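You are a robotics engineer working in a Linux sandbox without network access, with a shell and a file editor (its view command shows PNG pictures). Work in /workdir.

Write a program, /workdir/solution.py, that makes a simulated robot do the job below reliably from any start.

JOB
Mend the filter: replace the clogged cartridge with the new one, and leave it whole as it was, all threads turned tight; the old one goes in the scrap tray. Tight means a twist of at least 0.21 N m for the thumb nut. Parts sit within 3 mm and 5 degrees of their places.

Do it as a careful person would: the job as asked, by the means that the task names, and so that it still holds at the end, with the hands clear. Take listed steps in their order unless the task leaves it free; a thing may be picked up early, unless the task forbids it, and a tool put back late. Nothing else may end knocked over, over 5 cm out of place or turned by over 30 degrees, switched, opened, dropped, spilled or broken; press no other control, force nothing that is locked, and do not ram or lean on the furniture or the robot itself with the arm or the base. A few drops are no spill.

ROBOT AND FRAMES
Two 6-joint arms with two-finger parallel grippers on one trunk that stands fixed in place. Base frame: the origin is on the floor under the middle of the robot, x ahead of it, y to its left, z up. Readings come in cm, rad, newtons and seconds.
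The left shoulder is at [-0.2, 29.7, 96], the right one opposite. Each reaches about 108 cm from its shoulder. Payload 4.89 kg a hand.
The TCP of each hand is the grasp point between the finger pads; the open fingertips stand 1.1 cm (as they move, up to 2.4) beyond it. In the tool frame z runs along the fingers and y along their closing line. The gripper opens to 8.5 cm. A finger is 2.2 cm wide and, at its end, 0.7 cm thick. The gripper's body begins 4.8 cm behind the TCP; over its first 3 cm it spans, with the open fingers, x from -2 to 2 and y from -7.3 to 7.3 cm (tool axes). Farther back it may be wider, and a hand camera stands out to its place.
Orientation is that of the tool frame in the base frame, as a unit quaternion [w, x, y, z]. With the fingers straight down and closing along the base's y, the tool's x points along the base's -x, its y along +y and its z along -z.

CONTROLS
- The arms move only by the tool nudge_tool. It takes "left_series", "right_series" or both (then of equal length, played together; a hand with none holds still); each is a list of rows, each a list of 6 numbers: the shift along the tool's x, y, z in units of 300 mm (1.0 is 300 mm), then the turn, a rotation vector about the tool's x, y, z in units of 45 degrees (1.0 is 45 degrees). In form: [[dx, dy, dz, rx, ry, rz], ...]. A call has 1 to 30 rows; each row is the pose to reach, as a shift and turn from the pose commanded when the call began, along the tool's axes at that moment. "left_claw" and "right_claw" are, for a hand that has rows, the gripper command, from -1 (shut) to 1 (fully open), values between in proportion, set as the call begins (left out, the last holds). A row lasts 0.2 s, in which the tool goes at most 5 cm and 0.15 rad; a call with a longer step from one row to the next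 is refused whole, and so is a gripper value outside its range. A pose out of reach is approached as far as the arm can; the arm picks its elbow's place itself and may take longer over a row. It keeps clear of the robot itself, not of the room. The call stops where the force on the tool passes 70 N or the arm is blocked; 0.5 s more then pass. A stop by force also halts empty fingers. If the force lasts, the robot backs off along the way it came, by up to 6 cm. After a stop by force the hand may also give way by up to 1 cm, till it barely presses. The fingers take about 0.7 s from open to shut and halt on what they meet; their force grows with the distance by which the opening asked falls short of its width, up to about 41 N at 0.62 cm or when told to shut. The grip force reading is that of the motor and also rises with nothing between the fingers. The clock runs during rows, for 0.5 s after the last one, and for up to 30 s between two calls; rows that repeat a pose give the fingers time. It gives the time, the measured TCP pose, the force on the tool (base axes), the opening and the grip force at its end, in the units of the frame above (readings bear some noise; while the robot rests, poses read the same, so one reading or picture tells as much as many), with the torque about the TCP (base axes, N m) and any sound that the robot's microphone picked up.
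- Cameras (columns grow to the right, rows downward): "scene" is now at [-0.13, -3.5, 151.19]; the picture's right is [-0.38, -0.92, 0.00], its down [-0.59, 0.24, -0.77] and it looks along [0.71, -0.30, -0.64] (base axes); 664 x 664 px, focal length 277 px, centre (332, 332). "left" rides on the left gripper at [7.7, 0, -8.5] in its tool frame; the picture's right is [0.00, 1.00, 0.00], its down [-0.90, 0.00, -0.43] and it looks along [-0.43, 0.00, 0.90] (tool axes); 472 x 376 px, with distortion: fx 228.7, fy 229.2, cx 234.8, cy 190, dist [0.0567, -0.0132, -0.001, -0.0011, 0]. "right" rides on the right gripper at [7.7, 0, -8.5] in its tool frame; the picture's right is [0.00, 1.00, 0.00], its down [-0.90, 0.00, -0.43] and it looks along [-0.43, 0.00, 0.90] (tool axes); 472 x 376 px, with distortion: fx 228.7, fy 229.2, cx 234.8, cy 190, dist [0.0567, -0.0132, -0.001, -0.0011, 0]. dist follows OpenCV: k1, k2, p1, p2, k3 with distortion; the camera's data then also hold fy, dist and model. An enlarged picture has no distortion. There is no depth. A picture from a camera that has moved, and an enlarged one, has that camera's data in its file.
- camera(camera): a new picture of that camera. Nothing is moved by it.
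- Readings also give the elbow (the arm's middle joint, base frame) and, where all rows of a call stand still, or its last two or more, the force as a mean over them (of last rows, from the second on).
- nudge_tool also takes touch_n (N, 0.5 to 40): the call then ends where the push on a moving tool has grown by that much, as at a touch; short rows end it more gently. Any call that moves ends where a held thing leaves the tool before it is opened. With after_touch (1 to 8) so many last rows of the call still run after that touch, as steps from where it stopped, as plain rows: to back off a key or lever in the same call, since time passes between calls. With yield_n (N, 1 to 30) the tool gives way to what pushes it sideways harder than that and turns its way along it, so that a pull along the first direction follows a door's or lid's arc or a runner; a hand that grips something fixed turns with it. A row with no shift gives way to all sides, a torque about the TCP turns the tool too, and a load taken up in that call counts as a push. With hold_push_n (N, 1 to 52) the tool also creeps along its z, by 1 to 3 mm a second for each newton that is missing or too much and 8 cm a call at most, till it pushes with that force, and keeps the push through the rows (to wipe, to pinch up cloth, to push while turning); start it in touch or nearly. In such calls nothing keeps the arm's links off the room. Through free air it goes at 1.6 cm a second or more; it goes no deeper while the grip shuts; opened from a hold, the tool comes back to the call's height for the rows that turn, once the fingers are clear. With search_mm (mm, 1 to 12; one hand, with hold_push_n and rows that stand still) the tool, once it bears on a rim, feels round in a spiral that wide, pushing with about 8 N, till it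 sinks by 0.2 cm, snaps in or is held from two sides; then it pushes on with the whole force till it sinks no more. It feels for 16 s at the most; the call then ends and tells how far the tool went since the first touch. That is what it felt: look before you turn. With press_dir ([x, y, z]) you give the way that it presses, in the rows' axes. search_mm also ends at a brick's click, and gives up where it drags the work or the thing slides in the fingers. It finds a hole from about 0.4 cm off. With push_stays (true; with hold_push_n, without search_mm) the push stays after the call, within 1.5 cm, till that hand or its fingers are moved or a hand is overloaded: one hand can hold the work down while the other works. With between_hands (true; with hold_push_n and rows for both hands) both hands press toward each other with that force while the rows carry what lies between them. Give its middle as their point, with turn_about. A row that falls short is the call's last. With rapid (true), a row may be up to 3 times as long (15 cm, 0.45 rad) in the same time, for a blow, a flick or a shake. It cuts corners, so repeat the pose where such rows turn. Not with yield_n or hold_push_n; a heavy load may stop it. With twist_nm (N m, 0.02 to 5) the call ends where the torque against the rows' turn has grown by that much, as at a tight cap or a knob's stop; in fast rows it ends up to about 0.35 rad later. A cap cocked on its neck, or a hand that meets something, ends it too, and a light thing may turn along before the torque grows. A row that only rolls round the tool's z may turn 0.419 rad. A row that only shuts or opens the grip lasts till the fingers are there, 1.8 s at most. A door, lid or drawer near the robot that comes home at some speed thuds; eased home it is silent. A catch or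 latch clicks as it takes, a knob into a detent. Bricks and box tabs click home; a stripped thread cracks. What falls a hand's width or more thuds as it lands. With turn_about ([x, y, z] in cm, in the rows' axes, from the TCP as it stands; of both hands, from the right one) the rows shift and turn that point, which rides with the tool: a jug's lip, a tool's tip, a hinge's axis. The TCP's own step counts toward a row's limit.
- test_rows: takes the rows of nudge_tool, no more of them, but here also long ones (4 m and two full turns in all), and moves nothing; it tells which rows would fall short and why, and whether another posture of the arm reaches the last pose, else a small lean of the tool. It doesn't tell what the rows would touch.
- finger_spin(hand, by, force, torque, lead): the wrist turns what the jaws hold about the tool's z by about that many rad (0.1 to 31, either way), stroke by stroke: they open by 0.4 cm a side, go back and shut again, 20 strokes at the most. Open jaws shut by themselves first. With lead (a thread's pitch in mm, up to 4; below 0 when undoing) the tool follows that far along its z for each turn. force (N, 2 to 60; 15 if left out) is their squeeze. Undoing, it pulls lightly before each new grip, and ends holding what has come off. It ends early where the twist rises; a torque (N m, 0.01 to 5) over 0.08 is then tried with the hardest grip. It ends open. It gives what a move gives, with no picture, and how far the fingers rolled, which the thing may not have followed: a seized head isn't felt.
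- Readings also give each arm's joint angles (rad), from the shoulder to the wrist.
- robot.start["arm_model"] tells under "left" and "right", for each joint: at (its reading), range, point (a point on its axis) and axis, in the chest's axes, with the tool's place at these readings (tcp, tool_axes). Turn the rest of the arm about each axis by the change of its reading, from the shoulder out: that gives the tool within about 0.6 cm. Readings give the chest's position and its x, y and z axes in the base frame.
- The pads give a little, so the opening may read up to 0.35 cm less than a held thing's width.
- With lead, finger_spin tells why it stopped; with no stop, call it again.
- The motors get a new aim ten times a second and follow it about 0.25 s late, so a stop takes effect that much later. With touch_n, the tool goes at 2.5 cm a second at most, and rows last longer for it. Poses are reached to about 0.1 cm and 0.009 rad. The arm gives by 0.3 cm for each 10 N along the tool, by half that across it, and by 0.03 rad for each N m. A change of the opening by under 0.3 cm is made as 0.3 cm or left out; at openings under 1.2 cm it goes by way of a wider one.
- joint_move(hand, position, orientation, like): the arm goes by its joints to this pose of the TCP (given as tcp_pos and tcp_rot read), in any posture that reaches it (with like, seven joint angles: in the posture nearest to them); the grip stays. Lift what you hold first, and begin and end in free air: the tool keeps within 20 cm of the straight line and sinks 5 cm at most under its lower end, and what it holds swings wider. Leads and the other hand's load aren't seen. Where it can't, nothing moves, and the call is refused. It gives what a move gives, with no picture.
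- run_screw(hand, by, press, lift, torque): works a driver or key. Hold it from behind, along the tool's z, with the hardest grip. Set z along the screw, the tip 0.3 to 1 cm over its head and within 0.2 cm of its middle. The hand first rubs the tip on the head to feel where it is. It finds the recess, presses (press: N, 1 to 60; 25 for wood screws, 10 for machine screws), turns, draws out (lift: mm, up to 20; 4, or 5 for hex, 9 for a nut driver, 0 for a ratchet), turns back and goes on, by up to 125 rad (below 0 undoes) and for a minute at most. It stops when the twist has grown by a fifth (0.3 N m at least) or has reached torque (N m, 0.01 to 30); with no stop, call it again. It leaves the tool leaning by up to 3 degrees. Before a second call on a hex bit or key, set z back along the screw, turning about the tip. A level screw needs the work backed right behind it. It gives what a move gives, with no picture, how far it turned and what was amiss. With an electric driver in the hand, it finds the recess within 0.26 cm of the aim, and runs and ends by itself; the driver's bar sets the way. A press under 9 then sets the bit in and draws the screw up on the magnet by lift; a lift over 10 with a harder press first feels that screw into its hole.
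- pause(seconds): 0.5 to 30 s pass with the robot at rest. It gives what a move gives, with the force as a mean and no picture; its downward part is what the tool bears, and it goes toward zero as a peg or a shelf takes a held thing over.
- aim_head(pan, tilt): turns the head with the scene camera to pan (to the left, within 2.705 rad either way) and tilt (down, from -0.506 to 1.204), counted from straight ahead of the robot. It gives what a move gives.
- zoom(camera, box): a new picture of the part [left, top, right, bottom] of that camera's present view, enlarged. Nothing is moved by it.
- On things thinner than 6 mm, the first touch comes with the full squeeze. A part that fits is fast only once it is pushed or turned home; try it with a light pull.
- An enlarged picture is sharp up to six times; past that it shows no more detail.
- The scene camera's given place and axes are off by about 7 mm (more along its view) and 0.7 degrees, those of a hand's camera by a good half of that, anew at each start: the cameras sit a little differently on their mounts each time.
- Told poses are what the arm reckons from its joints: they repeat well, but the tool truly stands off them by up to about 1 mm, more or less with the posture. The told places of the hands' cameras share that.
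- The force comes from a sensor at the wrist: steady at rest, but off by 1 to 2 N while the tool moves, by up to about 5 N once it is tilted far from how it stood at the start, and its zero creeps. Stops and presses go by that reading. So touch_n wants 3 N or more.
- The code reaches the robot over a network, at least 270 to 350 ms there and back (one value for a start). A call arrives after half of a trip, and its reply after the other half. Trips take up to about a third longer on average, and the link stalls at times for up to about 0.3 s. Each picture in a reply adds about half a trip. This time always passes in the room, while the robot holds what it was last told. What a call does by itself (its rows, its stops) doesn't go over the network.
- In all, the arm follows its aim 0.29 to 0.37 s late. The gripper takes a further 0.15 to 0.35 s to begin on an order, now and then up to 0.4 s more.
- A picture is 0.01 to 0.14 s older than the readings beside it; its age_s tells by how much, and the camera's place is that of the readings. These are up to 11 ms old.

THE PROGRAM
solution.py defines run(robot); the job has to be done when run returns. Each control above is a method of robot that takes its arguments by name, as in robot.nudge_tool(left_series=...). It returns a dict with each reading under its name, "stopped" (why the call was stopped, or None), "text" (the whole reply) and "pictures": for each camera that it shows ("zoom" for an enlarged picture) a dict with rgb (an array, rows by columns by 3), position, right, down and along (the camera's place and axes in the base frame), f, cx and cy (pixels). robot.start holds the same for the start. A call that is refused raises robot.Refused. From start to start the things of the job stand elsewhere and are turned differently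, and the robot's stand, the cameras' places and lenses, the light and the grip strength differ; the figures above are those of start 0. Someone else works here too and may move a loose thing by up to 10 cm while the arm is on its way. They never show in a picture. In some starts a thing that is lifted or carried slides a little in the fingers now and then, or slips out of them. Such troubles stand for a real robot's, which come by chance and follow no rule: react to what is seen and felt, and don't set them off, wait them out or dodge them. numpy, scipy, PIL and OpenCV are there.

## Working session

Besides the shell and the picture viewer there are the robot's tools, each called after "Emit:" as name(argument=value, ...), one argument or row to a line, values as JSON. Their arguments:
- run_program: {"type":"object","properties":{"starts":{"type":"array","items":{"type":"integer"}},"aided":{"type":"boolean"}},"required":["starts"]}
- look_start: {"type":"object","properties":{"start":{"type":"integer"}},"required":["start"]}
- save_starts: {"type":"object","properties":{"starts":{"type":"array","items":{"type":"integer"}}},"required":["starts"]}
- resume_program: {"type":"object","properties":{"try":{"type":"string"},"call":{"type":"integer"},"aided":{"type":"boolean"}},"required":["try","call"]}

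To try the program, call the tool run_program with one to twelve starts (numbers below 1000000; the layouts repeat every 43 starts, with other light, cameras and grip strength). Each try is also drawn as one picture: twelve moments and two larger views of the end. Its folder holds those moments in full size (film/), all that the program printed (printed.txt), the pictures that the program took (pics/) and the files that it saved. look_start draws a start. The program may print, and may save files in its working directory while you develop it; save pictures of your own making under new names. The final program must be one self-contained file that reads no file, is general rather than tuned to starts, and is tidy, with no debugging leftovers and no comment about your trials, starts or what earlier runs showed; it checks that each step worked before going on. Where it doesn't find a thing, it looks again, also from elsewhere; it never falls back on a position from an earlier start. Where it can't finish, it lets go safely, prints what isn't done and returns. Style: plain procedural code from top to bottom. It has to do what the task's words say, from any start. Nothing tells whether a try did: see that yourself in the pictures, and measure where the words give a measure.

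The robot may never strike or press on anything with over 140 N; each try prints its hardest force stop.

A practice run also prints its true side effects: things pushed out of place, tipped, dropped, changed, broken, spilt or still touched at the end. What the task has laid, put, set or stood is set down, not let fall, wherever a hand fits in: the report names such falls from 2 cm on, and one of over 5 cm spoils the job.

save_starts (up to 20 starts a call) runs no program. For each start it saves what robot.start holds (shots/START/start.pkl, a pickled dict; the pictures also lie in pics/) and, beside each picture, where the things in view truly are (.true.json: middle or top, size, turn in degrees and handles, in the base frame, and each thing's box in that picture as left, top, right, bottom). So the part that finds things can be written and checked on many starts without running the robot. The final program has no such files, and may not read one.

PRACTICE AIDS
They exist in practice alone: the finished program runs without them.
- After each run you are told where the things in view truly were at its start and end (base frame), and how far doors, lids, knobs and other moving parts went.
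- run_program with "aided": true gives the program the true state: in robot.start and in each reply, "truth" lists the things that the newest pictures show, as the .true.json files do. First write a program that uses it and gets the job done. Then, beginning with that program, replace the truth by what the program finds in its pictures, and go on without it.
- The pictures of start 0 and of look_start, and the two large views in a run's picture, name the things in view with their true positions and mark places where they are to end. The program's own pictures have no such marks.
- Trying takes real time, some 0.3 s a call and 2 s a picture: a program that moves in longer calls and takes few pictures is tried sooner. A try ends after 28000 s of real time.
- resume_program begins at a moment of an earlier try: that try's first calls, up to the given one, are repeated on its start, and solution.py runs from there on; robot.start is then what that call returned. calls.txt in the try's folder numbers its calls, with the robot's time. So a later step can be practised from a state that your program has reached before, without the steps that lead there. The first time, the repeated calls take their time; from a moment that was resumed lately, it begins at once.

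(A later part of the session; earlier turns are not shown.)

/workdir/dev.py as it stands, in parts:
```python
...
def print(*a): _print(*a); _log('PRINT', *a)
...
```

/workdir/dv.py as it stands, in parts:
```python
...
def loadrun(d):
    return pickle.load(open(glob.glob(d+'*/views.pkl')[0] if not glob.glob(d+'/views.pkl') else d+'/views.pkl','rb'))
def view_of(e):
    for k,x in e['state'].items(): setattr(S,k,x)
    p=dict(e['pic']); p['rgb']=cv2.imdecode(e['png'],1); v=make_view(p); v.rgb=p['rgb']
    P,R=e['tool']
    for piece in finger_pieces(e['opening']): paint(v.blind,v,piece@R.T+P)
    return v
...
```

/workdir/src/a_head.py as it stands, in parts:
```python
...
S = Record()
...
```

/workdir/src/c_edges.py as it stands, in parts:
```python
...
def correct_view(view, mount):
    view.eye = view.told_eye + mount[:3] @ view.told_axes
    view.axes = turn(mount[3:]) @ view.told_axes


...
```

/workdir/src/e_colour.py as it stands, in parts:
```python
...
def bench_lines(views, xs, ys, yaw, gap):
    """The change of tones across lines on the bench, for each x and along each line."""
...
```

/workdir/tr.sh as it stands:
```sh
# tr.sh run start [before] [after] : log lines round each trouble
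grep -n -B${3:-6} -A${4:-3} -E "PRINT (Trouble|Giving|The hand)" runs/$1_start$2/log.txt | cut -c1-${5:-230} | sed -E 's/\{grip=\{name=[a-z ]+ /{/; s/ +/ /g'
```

View /workdir/v/a.png

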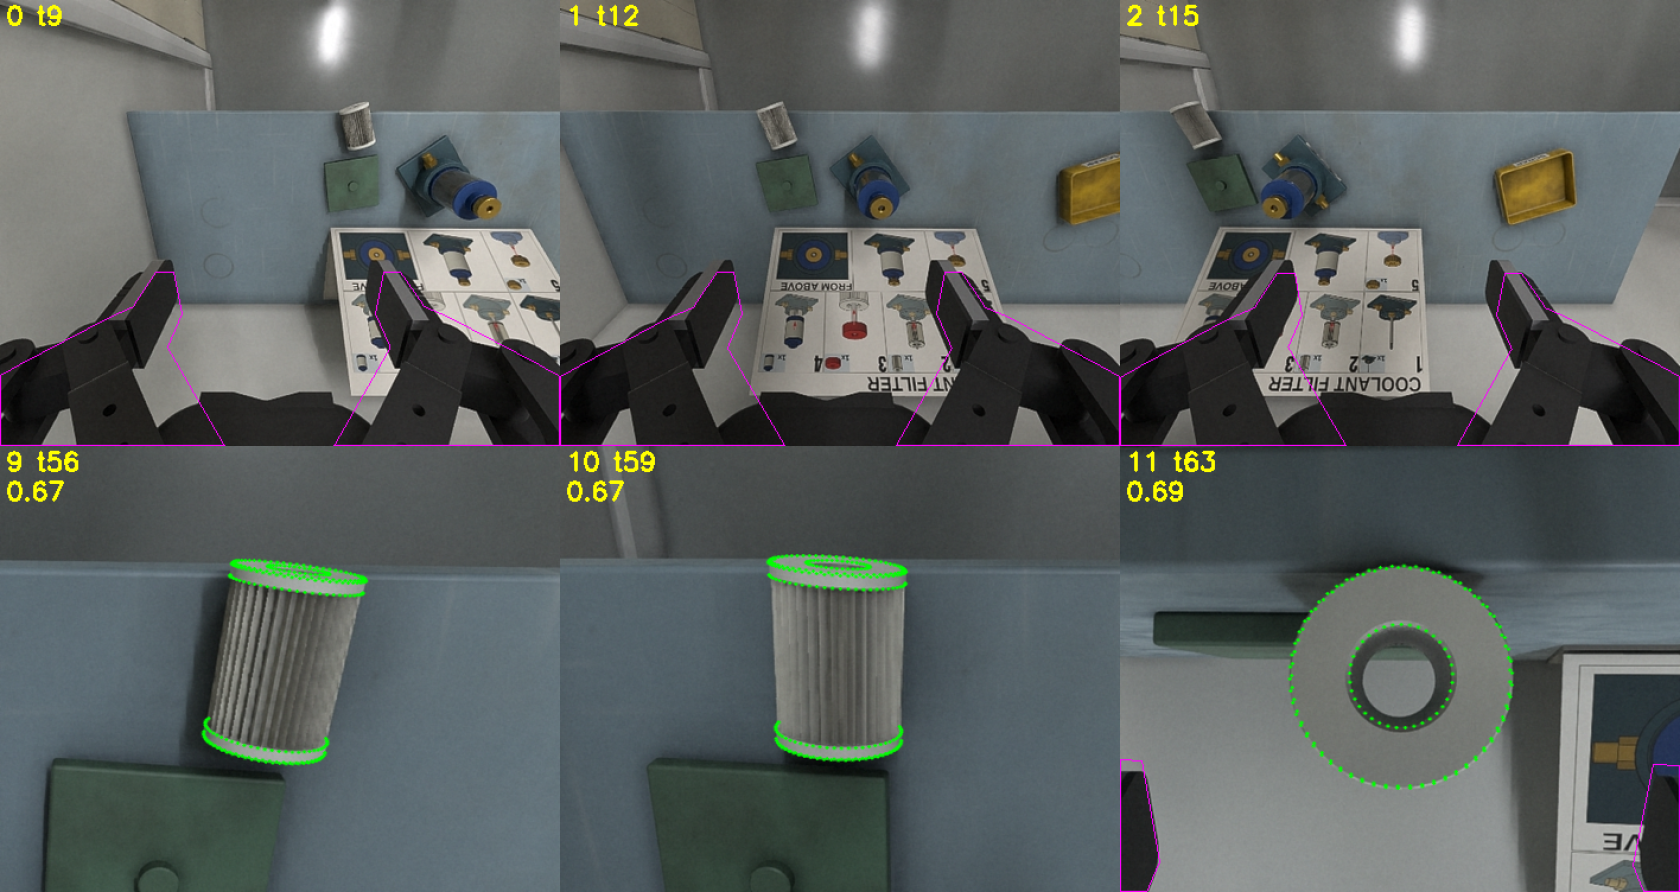

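```bash
cd /workdir && python - <<'E'
from dv import *
V=loadrun('runs/023_start2')
for i,e in enumerate(V):
    if e['clock']>570 and e['fits']: print(i,round(e['clock']),[(f[1].round(2),f[2].round(2),round(f[3],2)) for f in e['fits'][:4]], {k:(t['centre'],t['tilt']) for k,t in e['truth'].items() if k=='thumb nut'})
E
tail -22 runs/023_start2/log.txt | head -5 | cut -c1-200;  grep -n -A16 "688.5 .*plan_transfer" runs/023_start2/log.txt | cut -c1-230 | tail -5;  grep -n -B3 -A3 "hold.*thumb" runs/023_start2/log.txt | cut -c1-260 | sed -n '14,30p'
```

```text
51 576 [(array([ 78.87, -12.27,  73.89]), array([ 0.13,  0.05, -0.99]), np.float64(0.55)), (array([ 78.99, -12.51,  73.96]), array([ 0.22, -0.13, -0.97]), np.float64(0.5)), (array([ 78.68, -12.34,  75.16]), array([-0.08, -0.01,  1.  ]), np.float64(0.59)), (array([ 78.68, -12.33,  75.16]), array([-0.07,  0.02,  1.  ]), np.float64(0.59))] {'thumb nut': ([78.7, -12.3, 74.9], 180)}
52 579 [(array([ 78.87, -12.27,  73.89]), array([ 0.13,  0.05, -0.99]), np.float64(0.55)), (array([ 78.99, -12.51,  73.96]), array([ 0.22, -0.13, -0.97]), np.float64(0.5)), (array([ 78.68, -12.34,  75.16]), array([-0.08, -0.01,  1.  ]), np.float64(0.59)), (array([ 78.68, -12.33,  75.16]), array([-0.07,  0.02,  1.  ]), np.float64(0.59))] {'thumb nut': ([78.7, -12.3, 74.9], 180)}
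53 585 [(array([ 83.97, -30.33,  89.79]), array([ 0., -0.,  1.]), np.float64(0.21)), (array([ 83.98, -30.33,  90.37]), array([0., 0., 1.]), np.float64(0.2)), (array([ 83.97, -30.34,  90.6 ]), array([ 0., -0.,  1.]), np.float64(0.21))] {'thumb nut': ([78.7, -12.3, 74.9], 180)}
58 604 [(array([ 78.98, -12.51,  73.93]), array([ 0.22, -0.12, -0.97]), np.float64(0.5)), (array([ 78.98, -12.18,  73.95]), array([ 0.22,  0.12, -0.97]), np.float64(0.51)), (array([ 78.68, -12.34,  75.1 ]), array([-0.09,  0.01,  1.  ]), np.float64(0.57)), (array([ 78.69, -12.35,  75.11]), array([-0.08, -0.02,  1.  ]), np.float64(0.58))] {'thumb nut': ([78.7, -12.3, 74.9], 180)}
59 606 [(array([ 78.98, -12.51,  73.93]), array([ 0.22, -0.12, -0.97]), np.float64(0.5)), (array([ 78.98, -12.18,  73.95]), array([ 0.22,  0.12, -0.97]), np.float64(0.51)), (array([ 78.68, -12.34,  75.1 ]), array([-0.09,  0.01,  1.  ]), np.float64(0.57)), (array([ 78.69, -12.35,  75.11]), array([-0.08, -0.02,  1.  ]), np.float64(0.58))] {'thumb nut': ([78.7, -12.3, 74.9], 180)}
60 613 [(array([ 83.97, -30.32,  89.92]), array([ 0., -0.,  1.]), np.float64(0.2)), (array([ 83.96, -30.32,  90.12]), array([ 0., -0.,  1.]), np.float64(0.2)), (array([ 83.98, -30.36,  90.66]), array([0., 0., 1.]), np.float64(0.2))] {'thumb nut': ([78.7, -12.3, 74.9], 180)}
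65 631 [(array([ 78.99, -12.53,  73.97]), array([ 0.22, -0.13, -0.97]), np.float64(0.5)), (array([ 78.78, -12.35,  73.83]), array([ 0.04,  0.01, -1.  ]), np.float64(0.76)), (array([ 78.69, -12.34,  75.14]), array([-0.16,  0.05,  0.99]), np.float64(0.52)), (array([ 78.7 , -12.36,  75.14]), array([-0.07, -0.02,  1.  ]), np.float64(0.58))] {'thumb nut': ([78.7, -12.3, 74.9], 180)}
66 634 [(array([ 78.99, -12.53,  73.97]), array([ 0.22, -0.13, -0.97]), np.float64(0.5)), (array([ 78.78, -12.35,  73.83]), array([ 0.04,  0.01, -1.  ]), np.float64(0.76)), (array([ 78.69, -12.34,  75.14]), array([-0.16,  0.05,  0.99]), np.float64(0.52)), (array([ 78.7 , -12.36,  75.14]), array([-0.07, -0.02,  1.  ]), np.float64(0.58))] {'thumb nut': ([78.7, -12.3, 74.9], 180)}
67 640 [(array([ 83.96, -30.32,  89.89]), array([ 0., -0.,  1.]), np.float64(0.2)), (array([ 83.97, -30.32,  90.32]), array([-0., -0.,  1.]), np.float64(0.16)), (array([ 83.97, -30.34,  90.71]), array([-0., -0.,  1.]), np.float64(0.22))] {'thumb nut': ([78.7, -12.3, 74.9], 180)}
72 658 [(array([ 78.9 , -12.24,  73.92]), array([ 0.16,  0.06, -0.99]), np.float64(0.53)), (array([ 79.  , -12.51,  73.94]), array([ 0.24, -0.14, -0.96]), np.float64(0.5)), (array([ 78.68, -12.33,  75.14]), array([-0.08, -0.01,  1.  ]), np.float64(0.58)), (array([ 78.68, -12.32,  75.14]), array([-0.08,  0.02,  1.  ]), np.float64(0.57))] {'thumb nut': ([78.7, -12.3, 74.9], 180)}
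73 661 [(array([ 78.9 , -12.24,  73.92]), array([ 0.16,  0.06, -0.99]), np.float64(0.53)), (array([ 79.  , -12.51,  73.94]), array([ 0.24, -0.14, -0.96]), np.float64(0.5)), (array([ 78.68, -12.33,  75.14]), array([-0.08, -0.01,  1.  ]), np.float64(0.58)), (array([ 78.68, -12.32,  75.14]), array([-0.08,  0.02,  1.  ]), np.float64(0.57))] {'thumb nut': ([78.7, -12.3, 74.9], 180)}
74 667 [(array([ 83.94, -30.33,  89.76]), array([0., 0., 1.]), np.float64(0.23)), (array([ 83.97, -30.33,  90.23]), array([0., 0., 1.]), np.float64(0.18)), (array([ 83.97, -30.34,  90.73]), array([-0., -0.,  1.]), np.float64(0.21))] {'thumb nut': ([78.7, -12.3, 74.9], 180)}
79 685 [(array([ 78.95, -12.18,  74.02]), array([ 0.2 ,  0.11, -0.97]), np.float64(0.51)), (array([ 78.99, -12.52,  73.98]), array([ 0.23, -0.13, -0.96]), np.float64(0.51)), (array([ 78.67, -12.34,  75.17]), array([-0.08, -0.01,  1.  ]), np.float64(0.59)), (array([ 78.67, -12.33,  75.17]), array([-0.08,  0.02,  1.  ]), np.float64(0.59))] {'thumb nut': ([78.7, -12.3, 74.9], 180)}
80 688 [(array([ 78.95, -12.18,  74.02]), array([ 0.2 ,  0.11, -0.97]), np.float64(0.51)), (array([ 78.99, -12.52,  73.98]), array([ 0.23, -0.13, -0.96]), np.float64(0.51)), (array([ 78.67, -12.34,  75.17]), array([-0.08, -0.01,  1.  ]), np.float64(0.59)), (array([ 78.67, -12.33,  75.17]), array([-0.08,  0.02,  1.  ]), np.float64(0.59))] {'thumb nut': ([78.7, -12.3, 74.9], 180)}
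81 695 [(array([ 83.94, -30.33,  89.71]), array([ 0., -0.,  1.]), np.float64(0.25)), (array([ 83.98, -30.33,  90.27]), array([0., 0., 1.]), np.float64(0.21)), (array([ 83.99, -30.35,  90.65]), array([ 0., -0.,  1.]), np.float64(0.23))] {'thumb nut': ([78.7, -12.3, 74.9], 180)}
86 713 [(array([ 78.73, -12.34,  73.9 ]), array([ 0.03,  0.01, -1.  ]), np.float64(0.79)), (array([ 78.96, -12.52,  74.06]), array([ 0.22, -0.12, -0.97]), np.float64(0.52)), (array([ 78.66, -12.36,  75.22]), array([-0.06, -0.02,  1.  ]), np.float64(0.59)), (array([ 78.66, -12.35,  75.22]), array([-0.07,  0.01,  1.  ]), np.float64(0.59))] {'thumb nut': ([78.7, -12.3, 74.9], 180)}
87 716 [(array([ 78.73, -12.34,  73.9 ]), array([ 0.03,  0.01, -1.  ]), np.float64(0.79)), (array([ 78.96, -12.52,  74.06]), array([ 0.22, -0.12, -0.97]), np.float64(0.52)), (array([ 78.66, -12.36,  75.22]), array([-0.06, -0.02,  1.  ]), np.float64(0.59)), (array([ 78.66, -12.35,  75.22]), array([-0.07,  0.01,  1.  ]), np.float64(0.59))] {'thumb nut': ([78.7, -12.3, 74.9], 180)}
88 720 [(array([ 79.38, -12.17,  73.97]), array([ 0.03,  0.  , -1.  ]), np.float64(0.69))] {'thumb nut': ([78.7, -12.3, 74.9], 180)}
89 734 [(array([ 78.85, -12.33,  77.98]), array([ 0.01,  0.  , -1.  ]), np.float64(0.76))] {'thumb nut': ([78.7, -12.3, 78.9], 180)}
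90 756 [(array([ 83.95, -30.37,  74.04]), array([-0., -0.,  1.]), np.float64(0.66))] {'thumb nut': ([77.1, -20.8, 96.3], 128)}
91 756 [(array([ 76.53, -20.45,  95.72]), array([-0.69,  0.37, -0.63]), np.float64(0.75))] {'thumb nut': ([77.1, -20.8, 96.3], 128)}
92 756 [(array([ 76.45, -20.5 ,  95.77]), array([-0.68,  0.37, -0.63]), np.float64(0.75))] {'thumb nut': ([77.1, -20.7, 96.3], 128)}
93 756 [(array([ 76.46, -20.5 ,  95.76]), array([-0.68,  0.37, -0.63]), np.float64(0.76))] {'thumb nut': ([77.1, -20.8, 96.3], 128)}
94 756 [(array([ 76.45, -20.5 ,  95.76]), array([-0.68,  0.37, -0.63]), np.float64(0.77))] {'thumb nut': ([77.1, -20.7, 96.3], 128)}
95 756 [(array([ 76.39, -20.54,  95.8 ]), array([-0.68,  0.38, -0.63]), np.float64(0.76))] {'thumb nut': ([77.1, -20.8, 96.3], 128)}
96 756 [(array([ 76.42, -20.52,  95.78]), array([-0.68,  0.37, -0.63]), np.float64(0.77))] {'thumb nut': ([77.1, -20.8, 96.3], 128)}
97 756 [(array([ 76.46, -20.5 ,  95.76]), array([-0.68,  0.37, -0.63]), np.float64(0.77))] {'thumb nut': ([77.1, -20.8, 96.3], 128)}
98 756 [(array([ 76.38, -20.54,  95.8 ]), array([-0.68,  0.38, -0.63]), np.float64(0.76))] {'thumb nut': ([77.1, -20.7, 96.3], 128)}
99 756 [(array([ 76.42, -20.52,  95.78]), array([-0.68,  0.37, -0.63]), np.float64(0.77))] {'thumb nut': ([77.1, -20.7, 96.3], 128)}
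100 756 [(array([ 76.45, -20.5 ,  95.76]), array([-0.68,  0.37, -0.63]), np.float64(0.77))] {'thumb nut': ([77.1, -20.8, 96.3], 128)}
 756.0   PRINT Trouble: there is no place for the thumb nut; trying again.
 756.0   > back_off
 756.0   > transfer thumb nut ([ 83.29 -14.34  74.04],[ 83.29 -43.34  74.04],[ 84.29 -65.34  74.04])
 756.0    > set_down ([ 83.29 -14.34  74.04],[ 83.29 -43.34  74.04],[ 84.29 -65.34  74.04]) False
 756.0     hold view97 thumb nut [ 1.72 -0.04  1.64] d [-0.02  0.    0.04] tilt [49.43  0.63] d0.0 share 0.77 w 3.13 [ 77.07 -20.84  96.33] true [77.1, -20.8, 96.3] tilt 128
240- 715.8     > transfer thumb nut ([ 83.29 -12.34  74.04],[ 75.29 -17.34  74.04],[ 83.29 -43.34  74.04])
241- 715.8      = plan_transfer thumb nut None 0.1s
242- 715.8      = plan_transfer thumb nut {hand={grip={name=thumb nut top=[1.39 0.   2.3 ] axis=[0.87 0.   0.5 ] width=3.20} spin=2.88 opening=5.40 cost=2.54} end=([ 78.73 -12.34  73.9 ],[ 0.03  0.01 -1.  ]) cost=4.22} 0.4s
243- 715.8      > take thumb nut {grip={name=thumb nut top=[1.39 0.   2.3 ] axis=[0.87 0.   0.5 ] width=3.20} spin=2.88 opening=5.40 cost=2.54} ([ 78.73 -12.34  73.9 ],[ 0.03  0.01 -1.  ])
244- 720.4       = colour_share thumb nut 1.0 0.0s
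250- 734.2  PRINT Trouble: there is no place for the thumb nut; trying again.
251- 734.2  > back_off
252- 742.1   send 22 {'touch_n': 15} [ 78.1  -12.5   94.26] F [-0.35 -5.13  0.46] Tz 0.55 w 3.15 
--
254- 742.1   > mount thumb nut
255- 742.1    > lower_onto_rod
256- 756.0     filter view90 True [ 83.95 -30.37  74.04] d [-0.02 -0.03] share 0.66 true [84.0, -30.3, 81.7] tilt 0
257: 756.0     hold view91 thumb nut [ 1.66 -0.04  1.71] d [ 0.01 -0.01 -0.13] tilt [49.71  0.41] d0.7 share 0.75 w 3.13 [ 77.15 -20.78  96.29] true [77.1, -20.8, 96.3] tilt 128
258- 756.0     > set_down ([ 83.29 -14.34  74.04],[ 83.29 -43.34  74.04],[ 84.29 -65.34  74.04])
259: 756.0      hold view92 thumb nut [ 1.72 -0.04  1.63] d [ 0.06 -0.01 -0.08] tilt [49.5   0.52] d0.4 share 0.75 w 3.13 [ 77.07 -20.84  96.33] true [77.1, -20.7, 96.3] tilt 128
260- 756.0  PRINT Giving up: there is no place for the thumb nut. Not done: fit and tighten the thumb nut.
261- 756.0  > withdraw
262- 756.0   > transfer thumb nut ([ 83.29 -14.34  74.04],[ 83.29 -43.34  74.04],[ 84.29 -65.34  74.04])
263- 756.0    > set_down ([ 83.29 -14.34  74.04],[ 83.29 -43.34  74.04],[ 84.29 -65.34  74.04]) False
264: 756.0     hold view93 thumb nut [ 1.72 -0.04  1.64] d [-0.   -0.    0.01] tilt [49.42  0.58] d0.2 share 0.76 w 3.13 [ 77.07 -20.83  96.32] true [77.1, -20.8, 96.3] tilt 128
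265- 756.0   PRINT Trouble: there is no place for the thumb nut; trying again.
266- 756.0   > back_off
```

```bash
cd /workdir && python dv.py runs/023_start2 v/a.png 86 87 88 89 92 51
```

```text
(no output)
```

View /workdir/v/a.png

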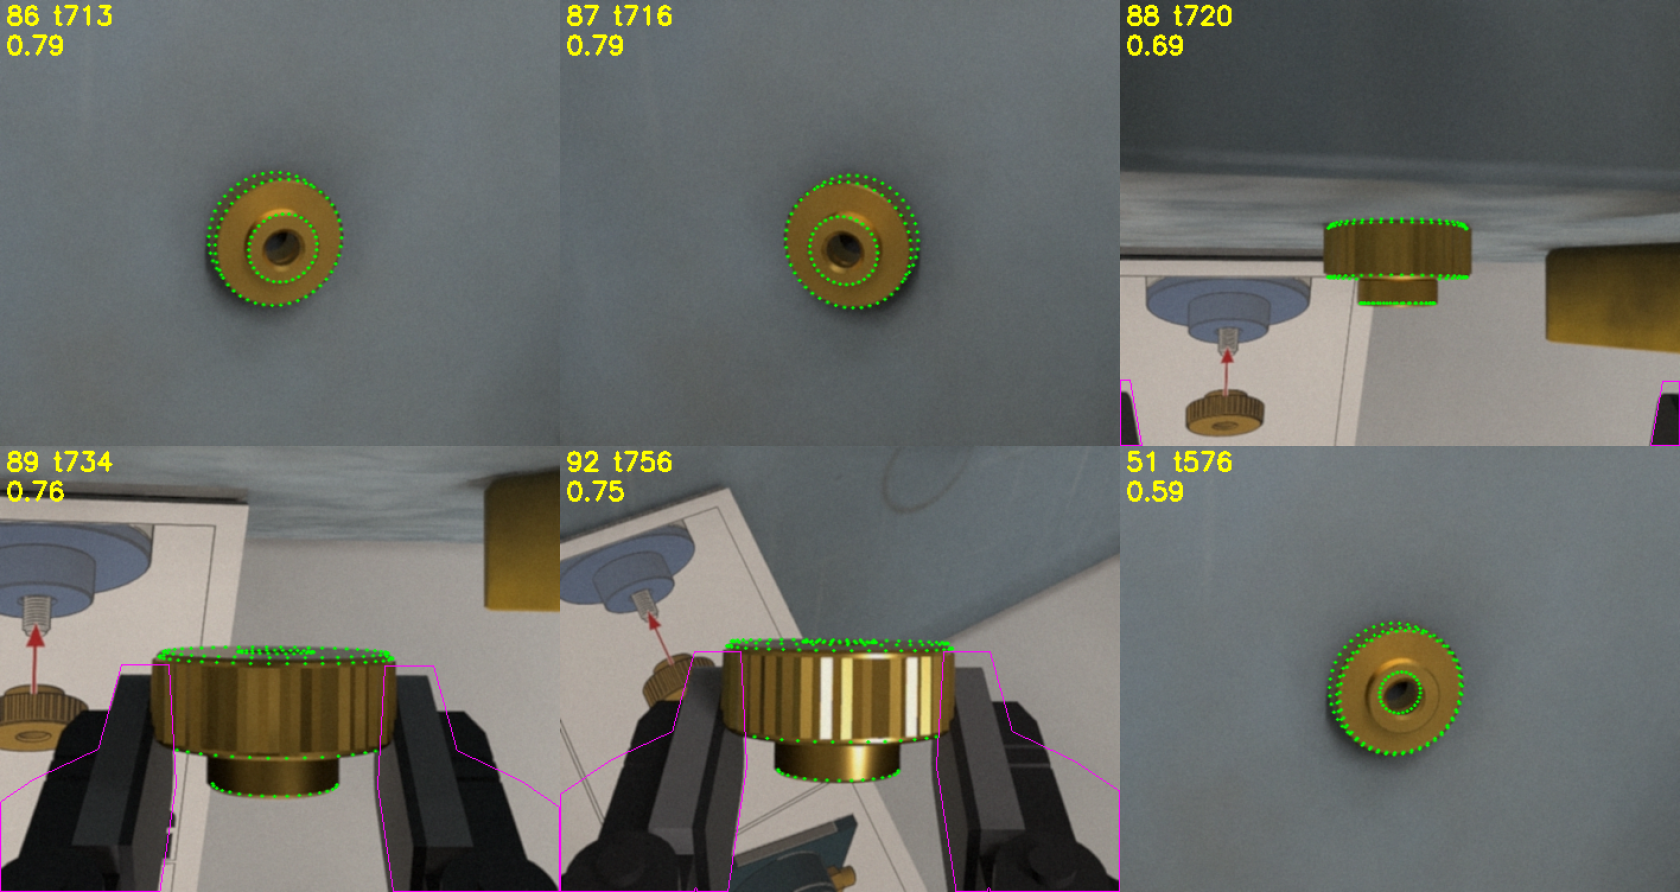

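```bash
cd /workdir && L() { cut -c1-${2:-210} | sed -E 's/\{grip=\{name=[a-z ]+ /{/; s/ +/ /g' | sed -n "$1"; }; cat runs/023_start3/log.txt | L '9,40p' 250; python - <<'E'
from dv import *
for s in (1,2,3,4,5,6,7,8,9,10,13,42):
    V=loadrun('runs/023_start%d'%s); st=V[-1]['state']
    vs=[view_of(V[i]) for i in range(3)]
    for k,x in st.items(): setattr(S,k,x)
    S.stack=['old cartridge','seal ring','bowl','thumb nut']
    for v in vs: correct_view(v,S.mount)
    xs=S.leaflet[0]+np.arange(-40,-8,.1)
    size=np.max([np.median(np.linalg.norm(bench_lines(vs,xs,np.arange(-40,40.),yaw,.35),axis=2),1) for yaw in np.arange(-.06,.061,.01)],0)
    pk=[(round(xs[i]-S.leaflet[0],1),round(size[i],2)) for i in range(5,len(xs)-5) if size[i]==size[i-5:i+6].max() and size[i]>.03]
    t=V[5]['truth'].get('filter base',{})
    print(s,[(float(a),float(b)) for a,b in pk],'med %.3f'%np.median(size),'yaw %.0f'%(np.degrees(S.base_yaw)%180), t.get('turn',t.get('yaw')))
print(V[5]['truth']['filter base'])
E
```

```text
 50.2 > look_closely new cartridge [ 87.58 -53.55 76.55]
 59.0 = fit_part new cartridge ([ 87.22 -52.97 80.99],[ 0.16 -0.21 0.96]) 0.2s
 59.0 = look_closely ([ 87.22 -52.97 80.99],[ 0.16 -0.21 0.96]) 0.3s
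 59.0 = search ([ 87.22 -52.97 80.99],[ 0.16 -0.21 0.96]) 0.4s
 59.0 > stand_ready new cartridge
 59.0 > unscrew
 62.2 filter view11 True [ 85.66 -26.14 74.05] d [-0. -0.] share 0.70 true [85.7, -26.2, 81.7] tilt 0
 68.8 send 12 {'touch_n': 6} [ 85.64 -26.15 91.66] F [ 0.3 -0.61 0.9 ] Tz 0.02 w 4.99 
 70.5 send 4 {'touch_n': 6} [ 85.65 -26.12 90.82] F [ 0.14 -0.61 1.05] Tz 0.02 w 4.99 
 157.7 > lift_off_rod
 160.1 send 7 {'touch_n': 12} [ 85.7 -26.13 94.1 ] F [-0.2 -0.6 -0.76] Tz -0.01 w 3.17 
 160.1 > stand_ready thumb nut
 160.1 > transfer thumb nut ([ 83.27 -10.89 74.05],[ 85.27 -62.89 74.05],[78.27 -2.89 74.05])
 160.1 > set_down ([ 83.27 -10.89 74.05],[ 85.27 -62.89 74.05],[78.27 -2.89 74.05])
 160.1 hold view12 thumb nut [-0.08 -0.01 0.94] d [-0.08 -0.01 0.04] tilt [ 2.18 -0.04] d2.2 share 0.88 w 3.17 [ 85.6 -26.09 92.26] true [85.7, -26.2, 92.3] tilt 1
 168.7 hold view13 thumb nut [-0.02 0.04 1. ] d [0.06 0.05 0.06] tilt [ 0.72 -0.06] d1.5 share 0.87 w 3.17 [ 83.16 -10.92 78.9 ] true [83.1, -11.0, 79.0] tilt 3
 172.3 send 11 {'touch_n': 4} [ 83.26 -10.92 77.52] F [-0.38 0.54 0.02] Tz 0.03 w 3.17 
 175.3 send 15 {'touch_n': 3.5} [ 83.3 -10.93 76.67] F [ 0.1 -0.4 1.3] Tz 0.0 w 3.17 ['stopped in row 11 the force on the tool changed by as much a']
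 180.9 = transfer True 0.6s
 180.9 > stand_ready bowl
 180.9 > transfer bowl ([ 85.27 -62.89 74.05],[80.27 -2.89 74.05],[ 75.27 -15.89 74.05])
 180.9 = plan_transfer bowl {hand={top=[0. 0. 1.1] axis=[ 0. 0. -1.] width=3.20} spin=0.00 opening=5.40 cost=1.12} end=([ 85.66 -26.14 88.15],[0. 0. 1.]) cost=1.14} 0.2s
 180.9 > take bowl {top=[0. 0. 1.1] axis=[ 0. 0. -1.] width=3.20} spin=0.00 opening=5.40 cost=1.12} ([ 85.66 -26.14 88.15],[0. 0. 1.])
 186.9 filter view14 True [ 85.67 -26.13 74.05] d [0. 0.] share 0.69 true [85.7, -26.2, 81.7] tilt 0
 192.5 send 11 {'touch_n': 6} [ 85.67 -26.12 90.03] F [-0.13 -0.6 1.14] Tz 0.01 w 5.43 
 194.2 send 4 {'touch_n': 6} [ 85.66 -26.11 89.28] F [ 0.47 -0.3 1.6 ] Tz 0.01 w 5.43 
 196.1 > lift_off_rod
 202.7 send 22 {'touch_n': 12} [ 85.68 -26.07 102.52] F [ 0.16 0.01 -0.6 ] Tz -0.01 w 3.19 
 202.7 > set_down ([ 85.27 -62.89 74.05],[80.27 -2.89 74.05],[ 75.27 -15.89 74.05])
 202.7 hold view15 bowl [0. 0.03 1.17] d [0. 0.03 0.03] tilt [-0.11 0.06] d0.3 share 0.75 w 3.19 [ 85.69 -26.02 96.3 ] true [85.7, -26.1, 96.3] tilt 0
 209.7 hold view16 bowl [-0.01 0.01 1.17] d [-0.01 -0.02 -0. ] tilt [0.11 0.13] d0.2 share 0.74 w 3.19 [ 85.32 -62.89 83.05] true [85.3, -62.9, 83.1] tilt 0
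 213.4 send 11 {'touch_n': 4} [ 85.23 -62.88 86.07] F [ 0.11 -0.47 -0.06] Tz 0.0 w 3.19 
1 [(-21.9, 0.33)] med 0.011 yaw 84 -96.0
2 [(-21.9, 0.25)] med 0.017 yaw 77 -104.0
3 [(-23.2, 0.26)] med 0.016 yaw 87 -94.0
4 [(-22.5, 0.32)] med 0.013 yaw 78 -102.0
5 [(-22.4, 0.29)] med 0.020 yaw 54 -126.0
6 [(-34.2, 1.33), (-23.2, 0.24)] med 0.014 yaw 124 -57.0
7 [(-24.8, 0.16), (-22.8, 0.18)] med 0.014 yaw 108 -72.0
8 [(-37.8, 0.78), (-22.6, 0.26)] med 0.012 yaw 39 -142.0
9 [(-37.9, 0.28), (-22.0, 0.25)] med 0.011 yaw 117 -63.0
10 [(-23.5, 0.31)] med 0.017 yaw 56 -124.0
13 [(-23.1, 0.26)] med 0.012 yaw 100 -80.0
42 [(-22.6, 0.32)] med 0.014 yaw 68 -112.0
{'name': 'filter base', 'centre': [81.5, -24.5, 81.7], 'size': [13.0, 10.0, 15.3], 'yaw': -112.0, 'tilt': 0, 'foot_top_z': [74.0, 89.3]}
```

```bash
cd /workdir && sh tr.sh 023 3 4 16 250; python - <<'E'
from dv import *
V=loadrun('runs/023_start3')
for i,e in enumerate(V):
    t=e['truth'].get('new cartridge')
    if t: print(i,round(e['clock']),t['centre'],t['tilt'],end=' | ')
E
```

```text
78- 309.9 = look_closely ([86.03 10.65 81.02],[-0.01 -0.01 1. ]) 0.4s
79- 309.9 > mount new cartridge
80- 309.9 > stand_ready new cartridge
81- 309.9 > take new cartridge {top=[0. 0. 0.55] axis=[ 0. 0. -1.] width=4.80} spin=-1.05 opening=7.00 cost=0.27} ([ 87.22 -52.97 80.99],[ 0.16 -0.21 0.96])
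82: 317.6 PRINT Trouble: the new cartridge is no longer where it was; trying again.
83- 317.6 > back_off
84- 324.0 send 17 {'touch_n': 15} [ 88.08 -54.02 93.4 ] F [-0.63 -0.75 0.67] Tz -0.03 w 8.47 
85- 324.0 > mount new cartridge
86- 327.1 = seat_error new cartridge None 0.0s
87- 339.9 > search new cartridge (view29,view30,view31,view32)
88- 339.9 > look_closely new cartridge [ 96.11 -51.76 76.55]
89- 345.7 = fit_part new cartridge ([ 95.34 -51.19 80.64],[-0. -0. 1.]) 0.2s
90- 345.7 = look_closely ([ 95.34 -51.19 80.64],[-0. -0. 1.]) 0.4s
91- 345.7 = search ([ 95.34 -51.19 80.64],[-0. -0. 1.]) 0.5s
92- 345.7 > stand_ready new cartridge
93- 345.7 > take new cartridge {top=[0. 0. 0.55] axis=[ 0. 0. -1.] width=4.80} spin=-0.26 opening=7.00 cost=0.64} ([ 95.34 -51.19 80.64],[-0. -0. 1.])
94- 348.7 = colour_share new cartridge 1.0 0.0s
95- 354.2 send 11 {'touch_n': 6} [ 95.3 -51.21 82.01] F [ 0.37 -0.48 1.39] Tz 0.01 w 7.0 
96- 356.0 send 4 {'touch_n': 6} [ 95.31 -51.2 81.19] F [ 0.04 -0.32 0.94] Tz 0.02 w 7.0 
97- 361.2 send 11 {'touch_n': 10} [ 95.32 -51.19 85.13] F [-0.15 -0.52 0.07] Tz 0.0 w 4.75 
98- 361.2 > lower_onto_rod
0 9 [86.7, -52.4, 77.8] 15 | 1 12 [86.7, -52.4, 77.8] 15 | 2 15 [86.7, -52.4, 77.8] 15 | 3 19 [86.7, -52.4, 77.8] 15 | 4 22 [86.7, -52.4, 77.8] 15 | 5 25 [86.7, -52.4, 77.8] 15 | 6 29 [86.7, -52.4, 77.8] 15 | 7 34 [86.7, -52.4, 77.8] 15 | 8 38 [86.7, -52.4, 77.8] 15 | 9 56 [86.7, -52.4, 77.8] 15 | 10 59 [86.7, -52.4, 77.8] 15 | 11 62 [86.7, -52.4, 77.8] 15 | 12 160 [86.7, -52.4, 77.8] 15 | 13 169 [86.7, -52.4, 77.8] 15 | 14 187 [86.7, -52.4, 77.8] 15 | 15 203 [86.7, -52.4, 77.8] 15 | 16 210 [86.7, -52.4, 77.8] 15 | 17 226 [86.7, -52.4, 77.8] 15 | 18 240 [86.7, -52.4, 77.8] 15 | 19 247 [86.7, -52.4, 77.8] 15 | 20 261 [86.7, -52.4, 77.8] 15 | 21 266 [86.7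, -52.4, 77.8] 15 | 22 284 [86.7, -52.4, 77.8] 15 | 23 291 [86.7, -52.4, 77.8] 15 | 24 305 [86.7, -52.4, 77.8] 15 | 25 308 [86.7, -52.4, 77.8] 15 | 26 310 [86.7, -52.4, 77.8] 15 | 27 318 [95.4, -51.3, 77.3] 0 | 28 327 [95.4, -51.3, 77.3] 0 | 29 331 [95.4, -51.3, 77.3] 0 | 30 334 [95.4, -51.3, 77.3] 0 | 31 337 [95.4, -51.3, 77.3] 0 | 32 340 [95.4, -51.3, 77.3] 0 | 33 343 [95.4, -51.3, 77.3] 0 | 34 346 [95.4, -51.3, 77.3] 0 | 35 349 [95.4, -51.3, 77.3] 0 | 36 364 [85.7, -34.1, 94.7] 0 | 37 364 [85.7, -34.1, 94.7] 0 | 38 367 [85.7, -26.2, 94.7] 0 | 39 386 [85.7, -26.1, 81.3] 0 | 40 392 [85.7, -26.1, 81.3] 0 | 41 407 [85.7, -26.1, 81.3] 0 | 42 407 [85.7, -26.1, 81.3] 0 | 43 411 [85.7, -26.1, 81.3] 0 | 44 430 [85.7, -26.1, 81.3] 0 | 45 434 [85.7, -26.1, 81.3] 0 | 46 450 [85.7, -26.1, 81.3] 0 | 47 450 [85.7, -26.1, 81.3] 0 | 48 453 [85.7, -26.1, 81.3] 0 | 49 476 [85.7, -26.1, 81.3] 0 | 50 481 [85.7, -26.1, 81.3] 0 | 51 498 [85.7, -26.1, 81.3] 0 | 52 498 [85.7, -26.1, 81.3] 0 | 53 502 [85.7, -26.1, 81.3] 0 | 54 515 [85.7, -26.1, 81.3] 0 | 55 517 [85.7, -26.1, 81.3] 0 | 56 682 [85.9, -26.2, 81.3] 0 | 
```

```bash
cd /workdir && python - <<'E'
from dv import *
V=loadrun('runs/023_start8'); last=None
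for i,e in enumerate(V):
    t=e['truth'].get('new cartridge')
    if t and t['centre']!=last: print(i,round(e['clock']),t['centre'],t['tilt'],e['tool'][0], e['state']['poses'].get('new cartridge')); last=t['centre']
for s in (2,6,9,42):
    V=loadrun('runs/023_start%d'%s); print(s,[(i,e['truth']['new cartridge']['tilt']) for i,e in enumerate(V) if 'new cartridge' in e['truth'] and e['fits'] and e['fits'][-1][0].get('colour')=='white'])
E
grep -n -A12 "167.5" runs/023_start8/log.txt | cut -c1-200 | head -30
```

```text
0 9 [68.1, -44.0, 76.3] 90 [ 69.98 -58.06 117.96] None
59 230 [68.2, -44.0, 80.3] 90 [ 65.81 -44.86  81.59] None
60 235 [64.9, -45.3, 81.4] 0 [ 65.5  -46.41  83.89] None
61 255 [51.6, -45.4, 2.4] 90 [ 77.91 -27.42  95.98] (array([ 64.79, -45.42,  80.66]), array([0., 0., 1.]))
2 [(9, 90), (10, 90), (11, 90), (12, 90), (13, 179), (30, 180), (32, 180), (33, 180)]
6 [(11, 90), (12, 90), (13, 90), (14, 90), (15, 90), (16, 90), (21, 90), (22, 90), (23, 90), (24, 90), (25, 179), (42, 180), (44, 180), (45, 180), (46, 180)]
9 [(9, 90), (10, 90), (11, 90), (12, 90), (13, 179), (37, 180), (42, 180), (43, 180), (44, 180), (45, 90), (50, 90), (51, 90), (52, 90), (57, 90), (58, 90), (59, 90), (64, 90), (65, 90), (66, 90), (71, 90), (72, 90), (73, 90), (78, 90), (79, 90), (80, 90), (85, 90), (86, 90)]
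42 [(9, 90), (10, 90), (11, 90), (12, 90), (13, 179), (36, 180), (38, 180), (39, 180)]
45: 167.5   > search new cartridge (view41,view42,view43,view44)
46: 167.5    > look_closely new cartridge [ 53.19 -62.97  76.56]
47- 176.0     = fit_part new cartridge None 0.1s
48- 181.4     = fit_part new cartridge ([ 68.66 -52.35  61.47],[0.82 0.11 0.55]) 0.3s
49- 181.4    = look_closely ([ 68.66 -52.35  61.47],[0.82 0.11 0.55]) 0.5s
50- 181.4   = search ([ 68.66 -52.35  61.47],[0.82 0.11 0.55]) 0.6s
51- 181.4   > transfer new cartridge ([ 68.83 -52.4   74.06],[ 68.83 -61.4   74.06],[ 62.83 -45.4   74.06])
52- 181.4    = plan_transfer new cartridge None 0.2s
53- 181.4    = plan_transfer new cartridge None 0.5s
54- 181.4  PRINT Trouble: the hand cannot get at the new cartridge; trying again.
55- 181.4  > back_off
56- 184.3  > stand_ready new cartridge
57- 187.9   = seat_error new cartridge None 0.1s
58- 201.0   > search new cartridge (view50,view51,view52,view53)
```

```bash
cd /workdir && python - <<'E'
from dv import *
def im(run,i):
    V=loadrun(run); return cv2.resize(cv2.imdecode(V[i]['png'],1),(560,446),interpolation=cv2.INTER_AREA)
V=loadrun('runs/023_start1'); ii=[i for i,e in enumerate(V) if e['fits'] and e['fits'][-1][0].get('colour')=='white']; print(ii)
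a=[im('runs/023_start1',ii[2]),im('runs/023_start1',ii[3]),im('runs/023_start1',ii[-1])]
b=[im('runs/023_start2',30),im('runs/023_start2',32),im('runs/023_start2',34)]
cv2.imwrite('v/a.png',np.vstack([np.hstack(a),np.hstack(b)])[...,::-1])
E
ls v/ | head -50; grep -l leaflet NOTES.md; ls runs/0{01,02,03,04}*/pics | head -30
```

```text
[9, 10, 27, 29, 30, 31]
a.png
b.png
m1.png
NOTES.md
runs/004_start0/pics:
000_left.json
000_left.png
000_right.json
000_right.png
000_scene.json
000_scene.png
001_zoom.json
001_zoom.png
002_zoom.json
002_zoom.png
003_zoom.json
003_zoom.png
005_right.json
005_right.png
006_zoom.json
006_zoom.pngls: cannot access 'runs/001*/pics': No such file or directory
ls: cannot access 'runs/002*/pics': No such file or directory
ls: cannot access 'runs/003*/pics': No such file or directory
```

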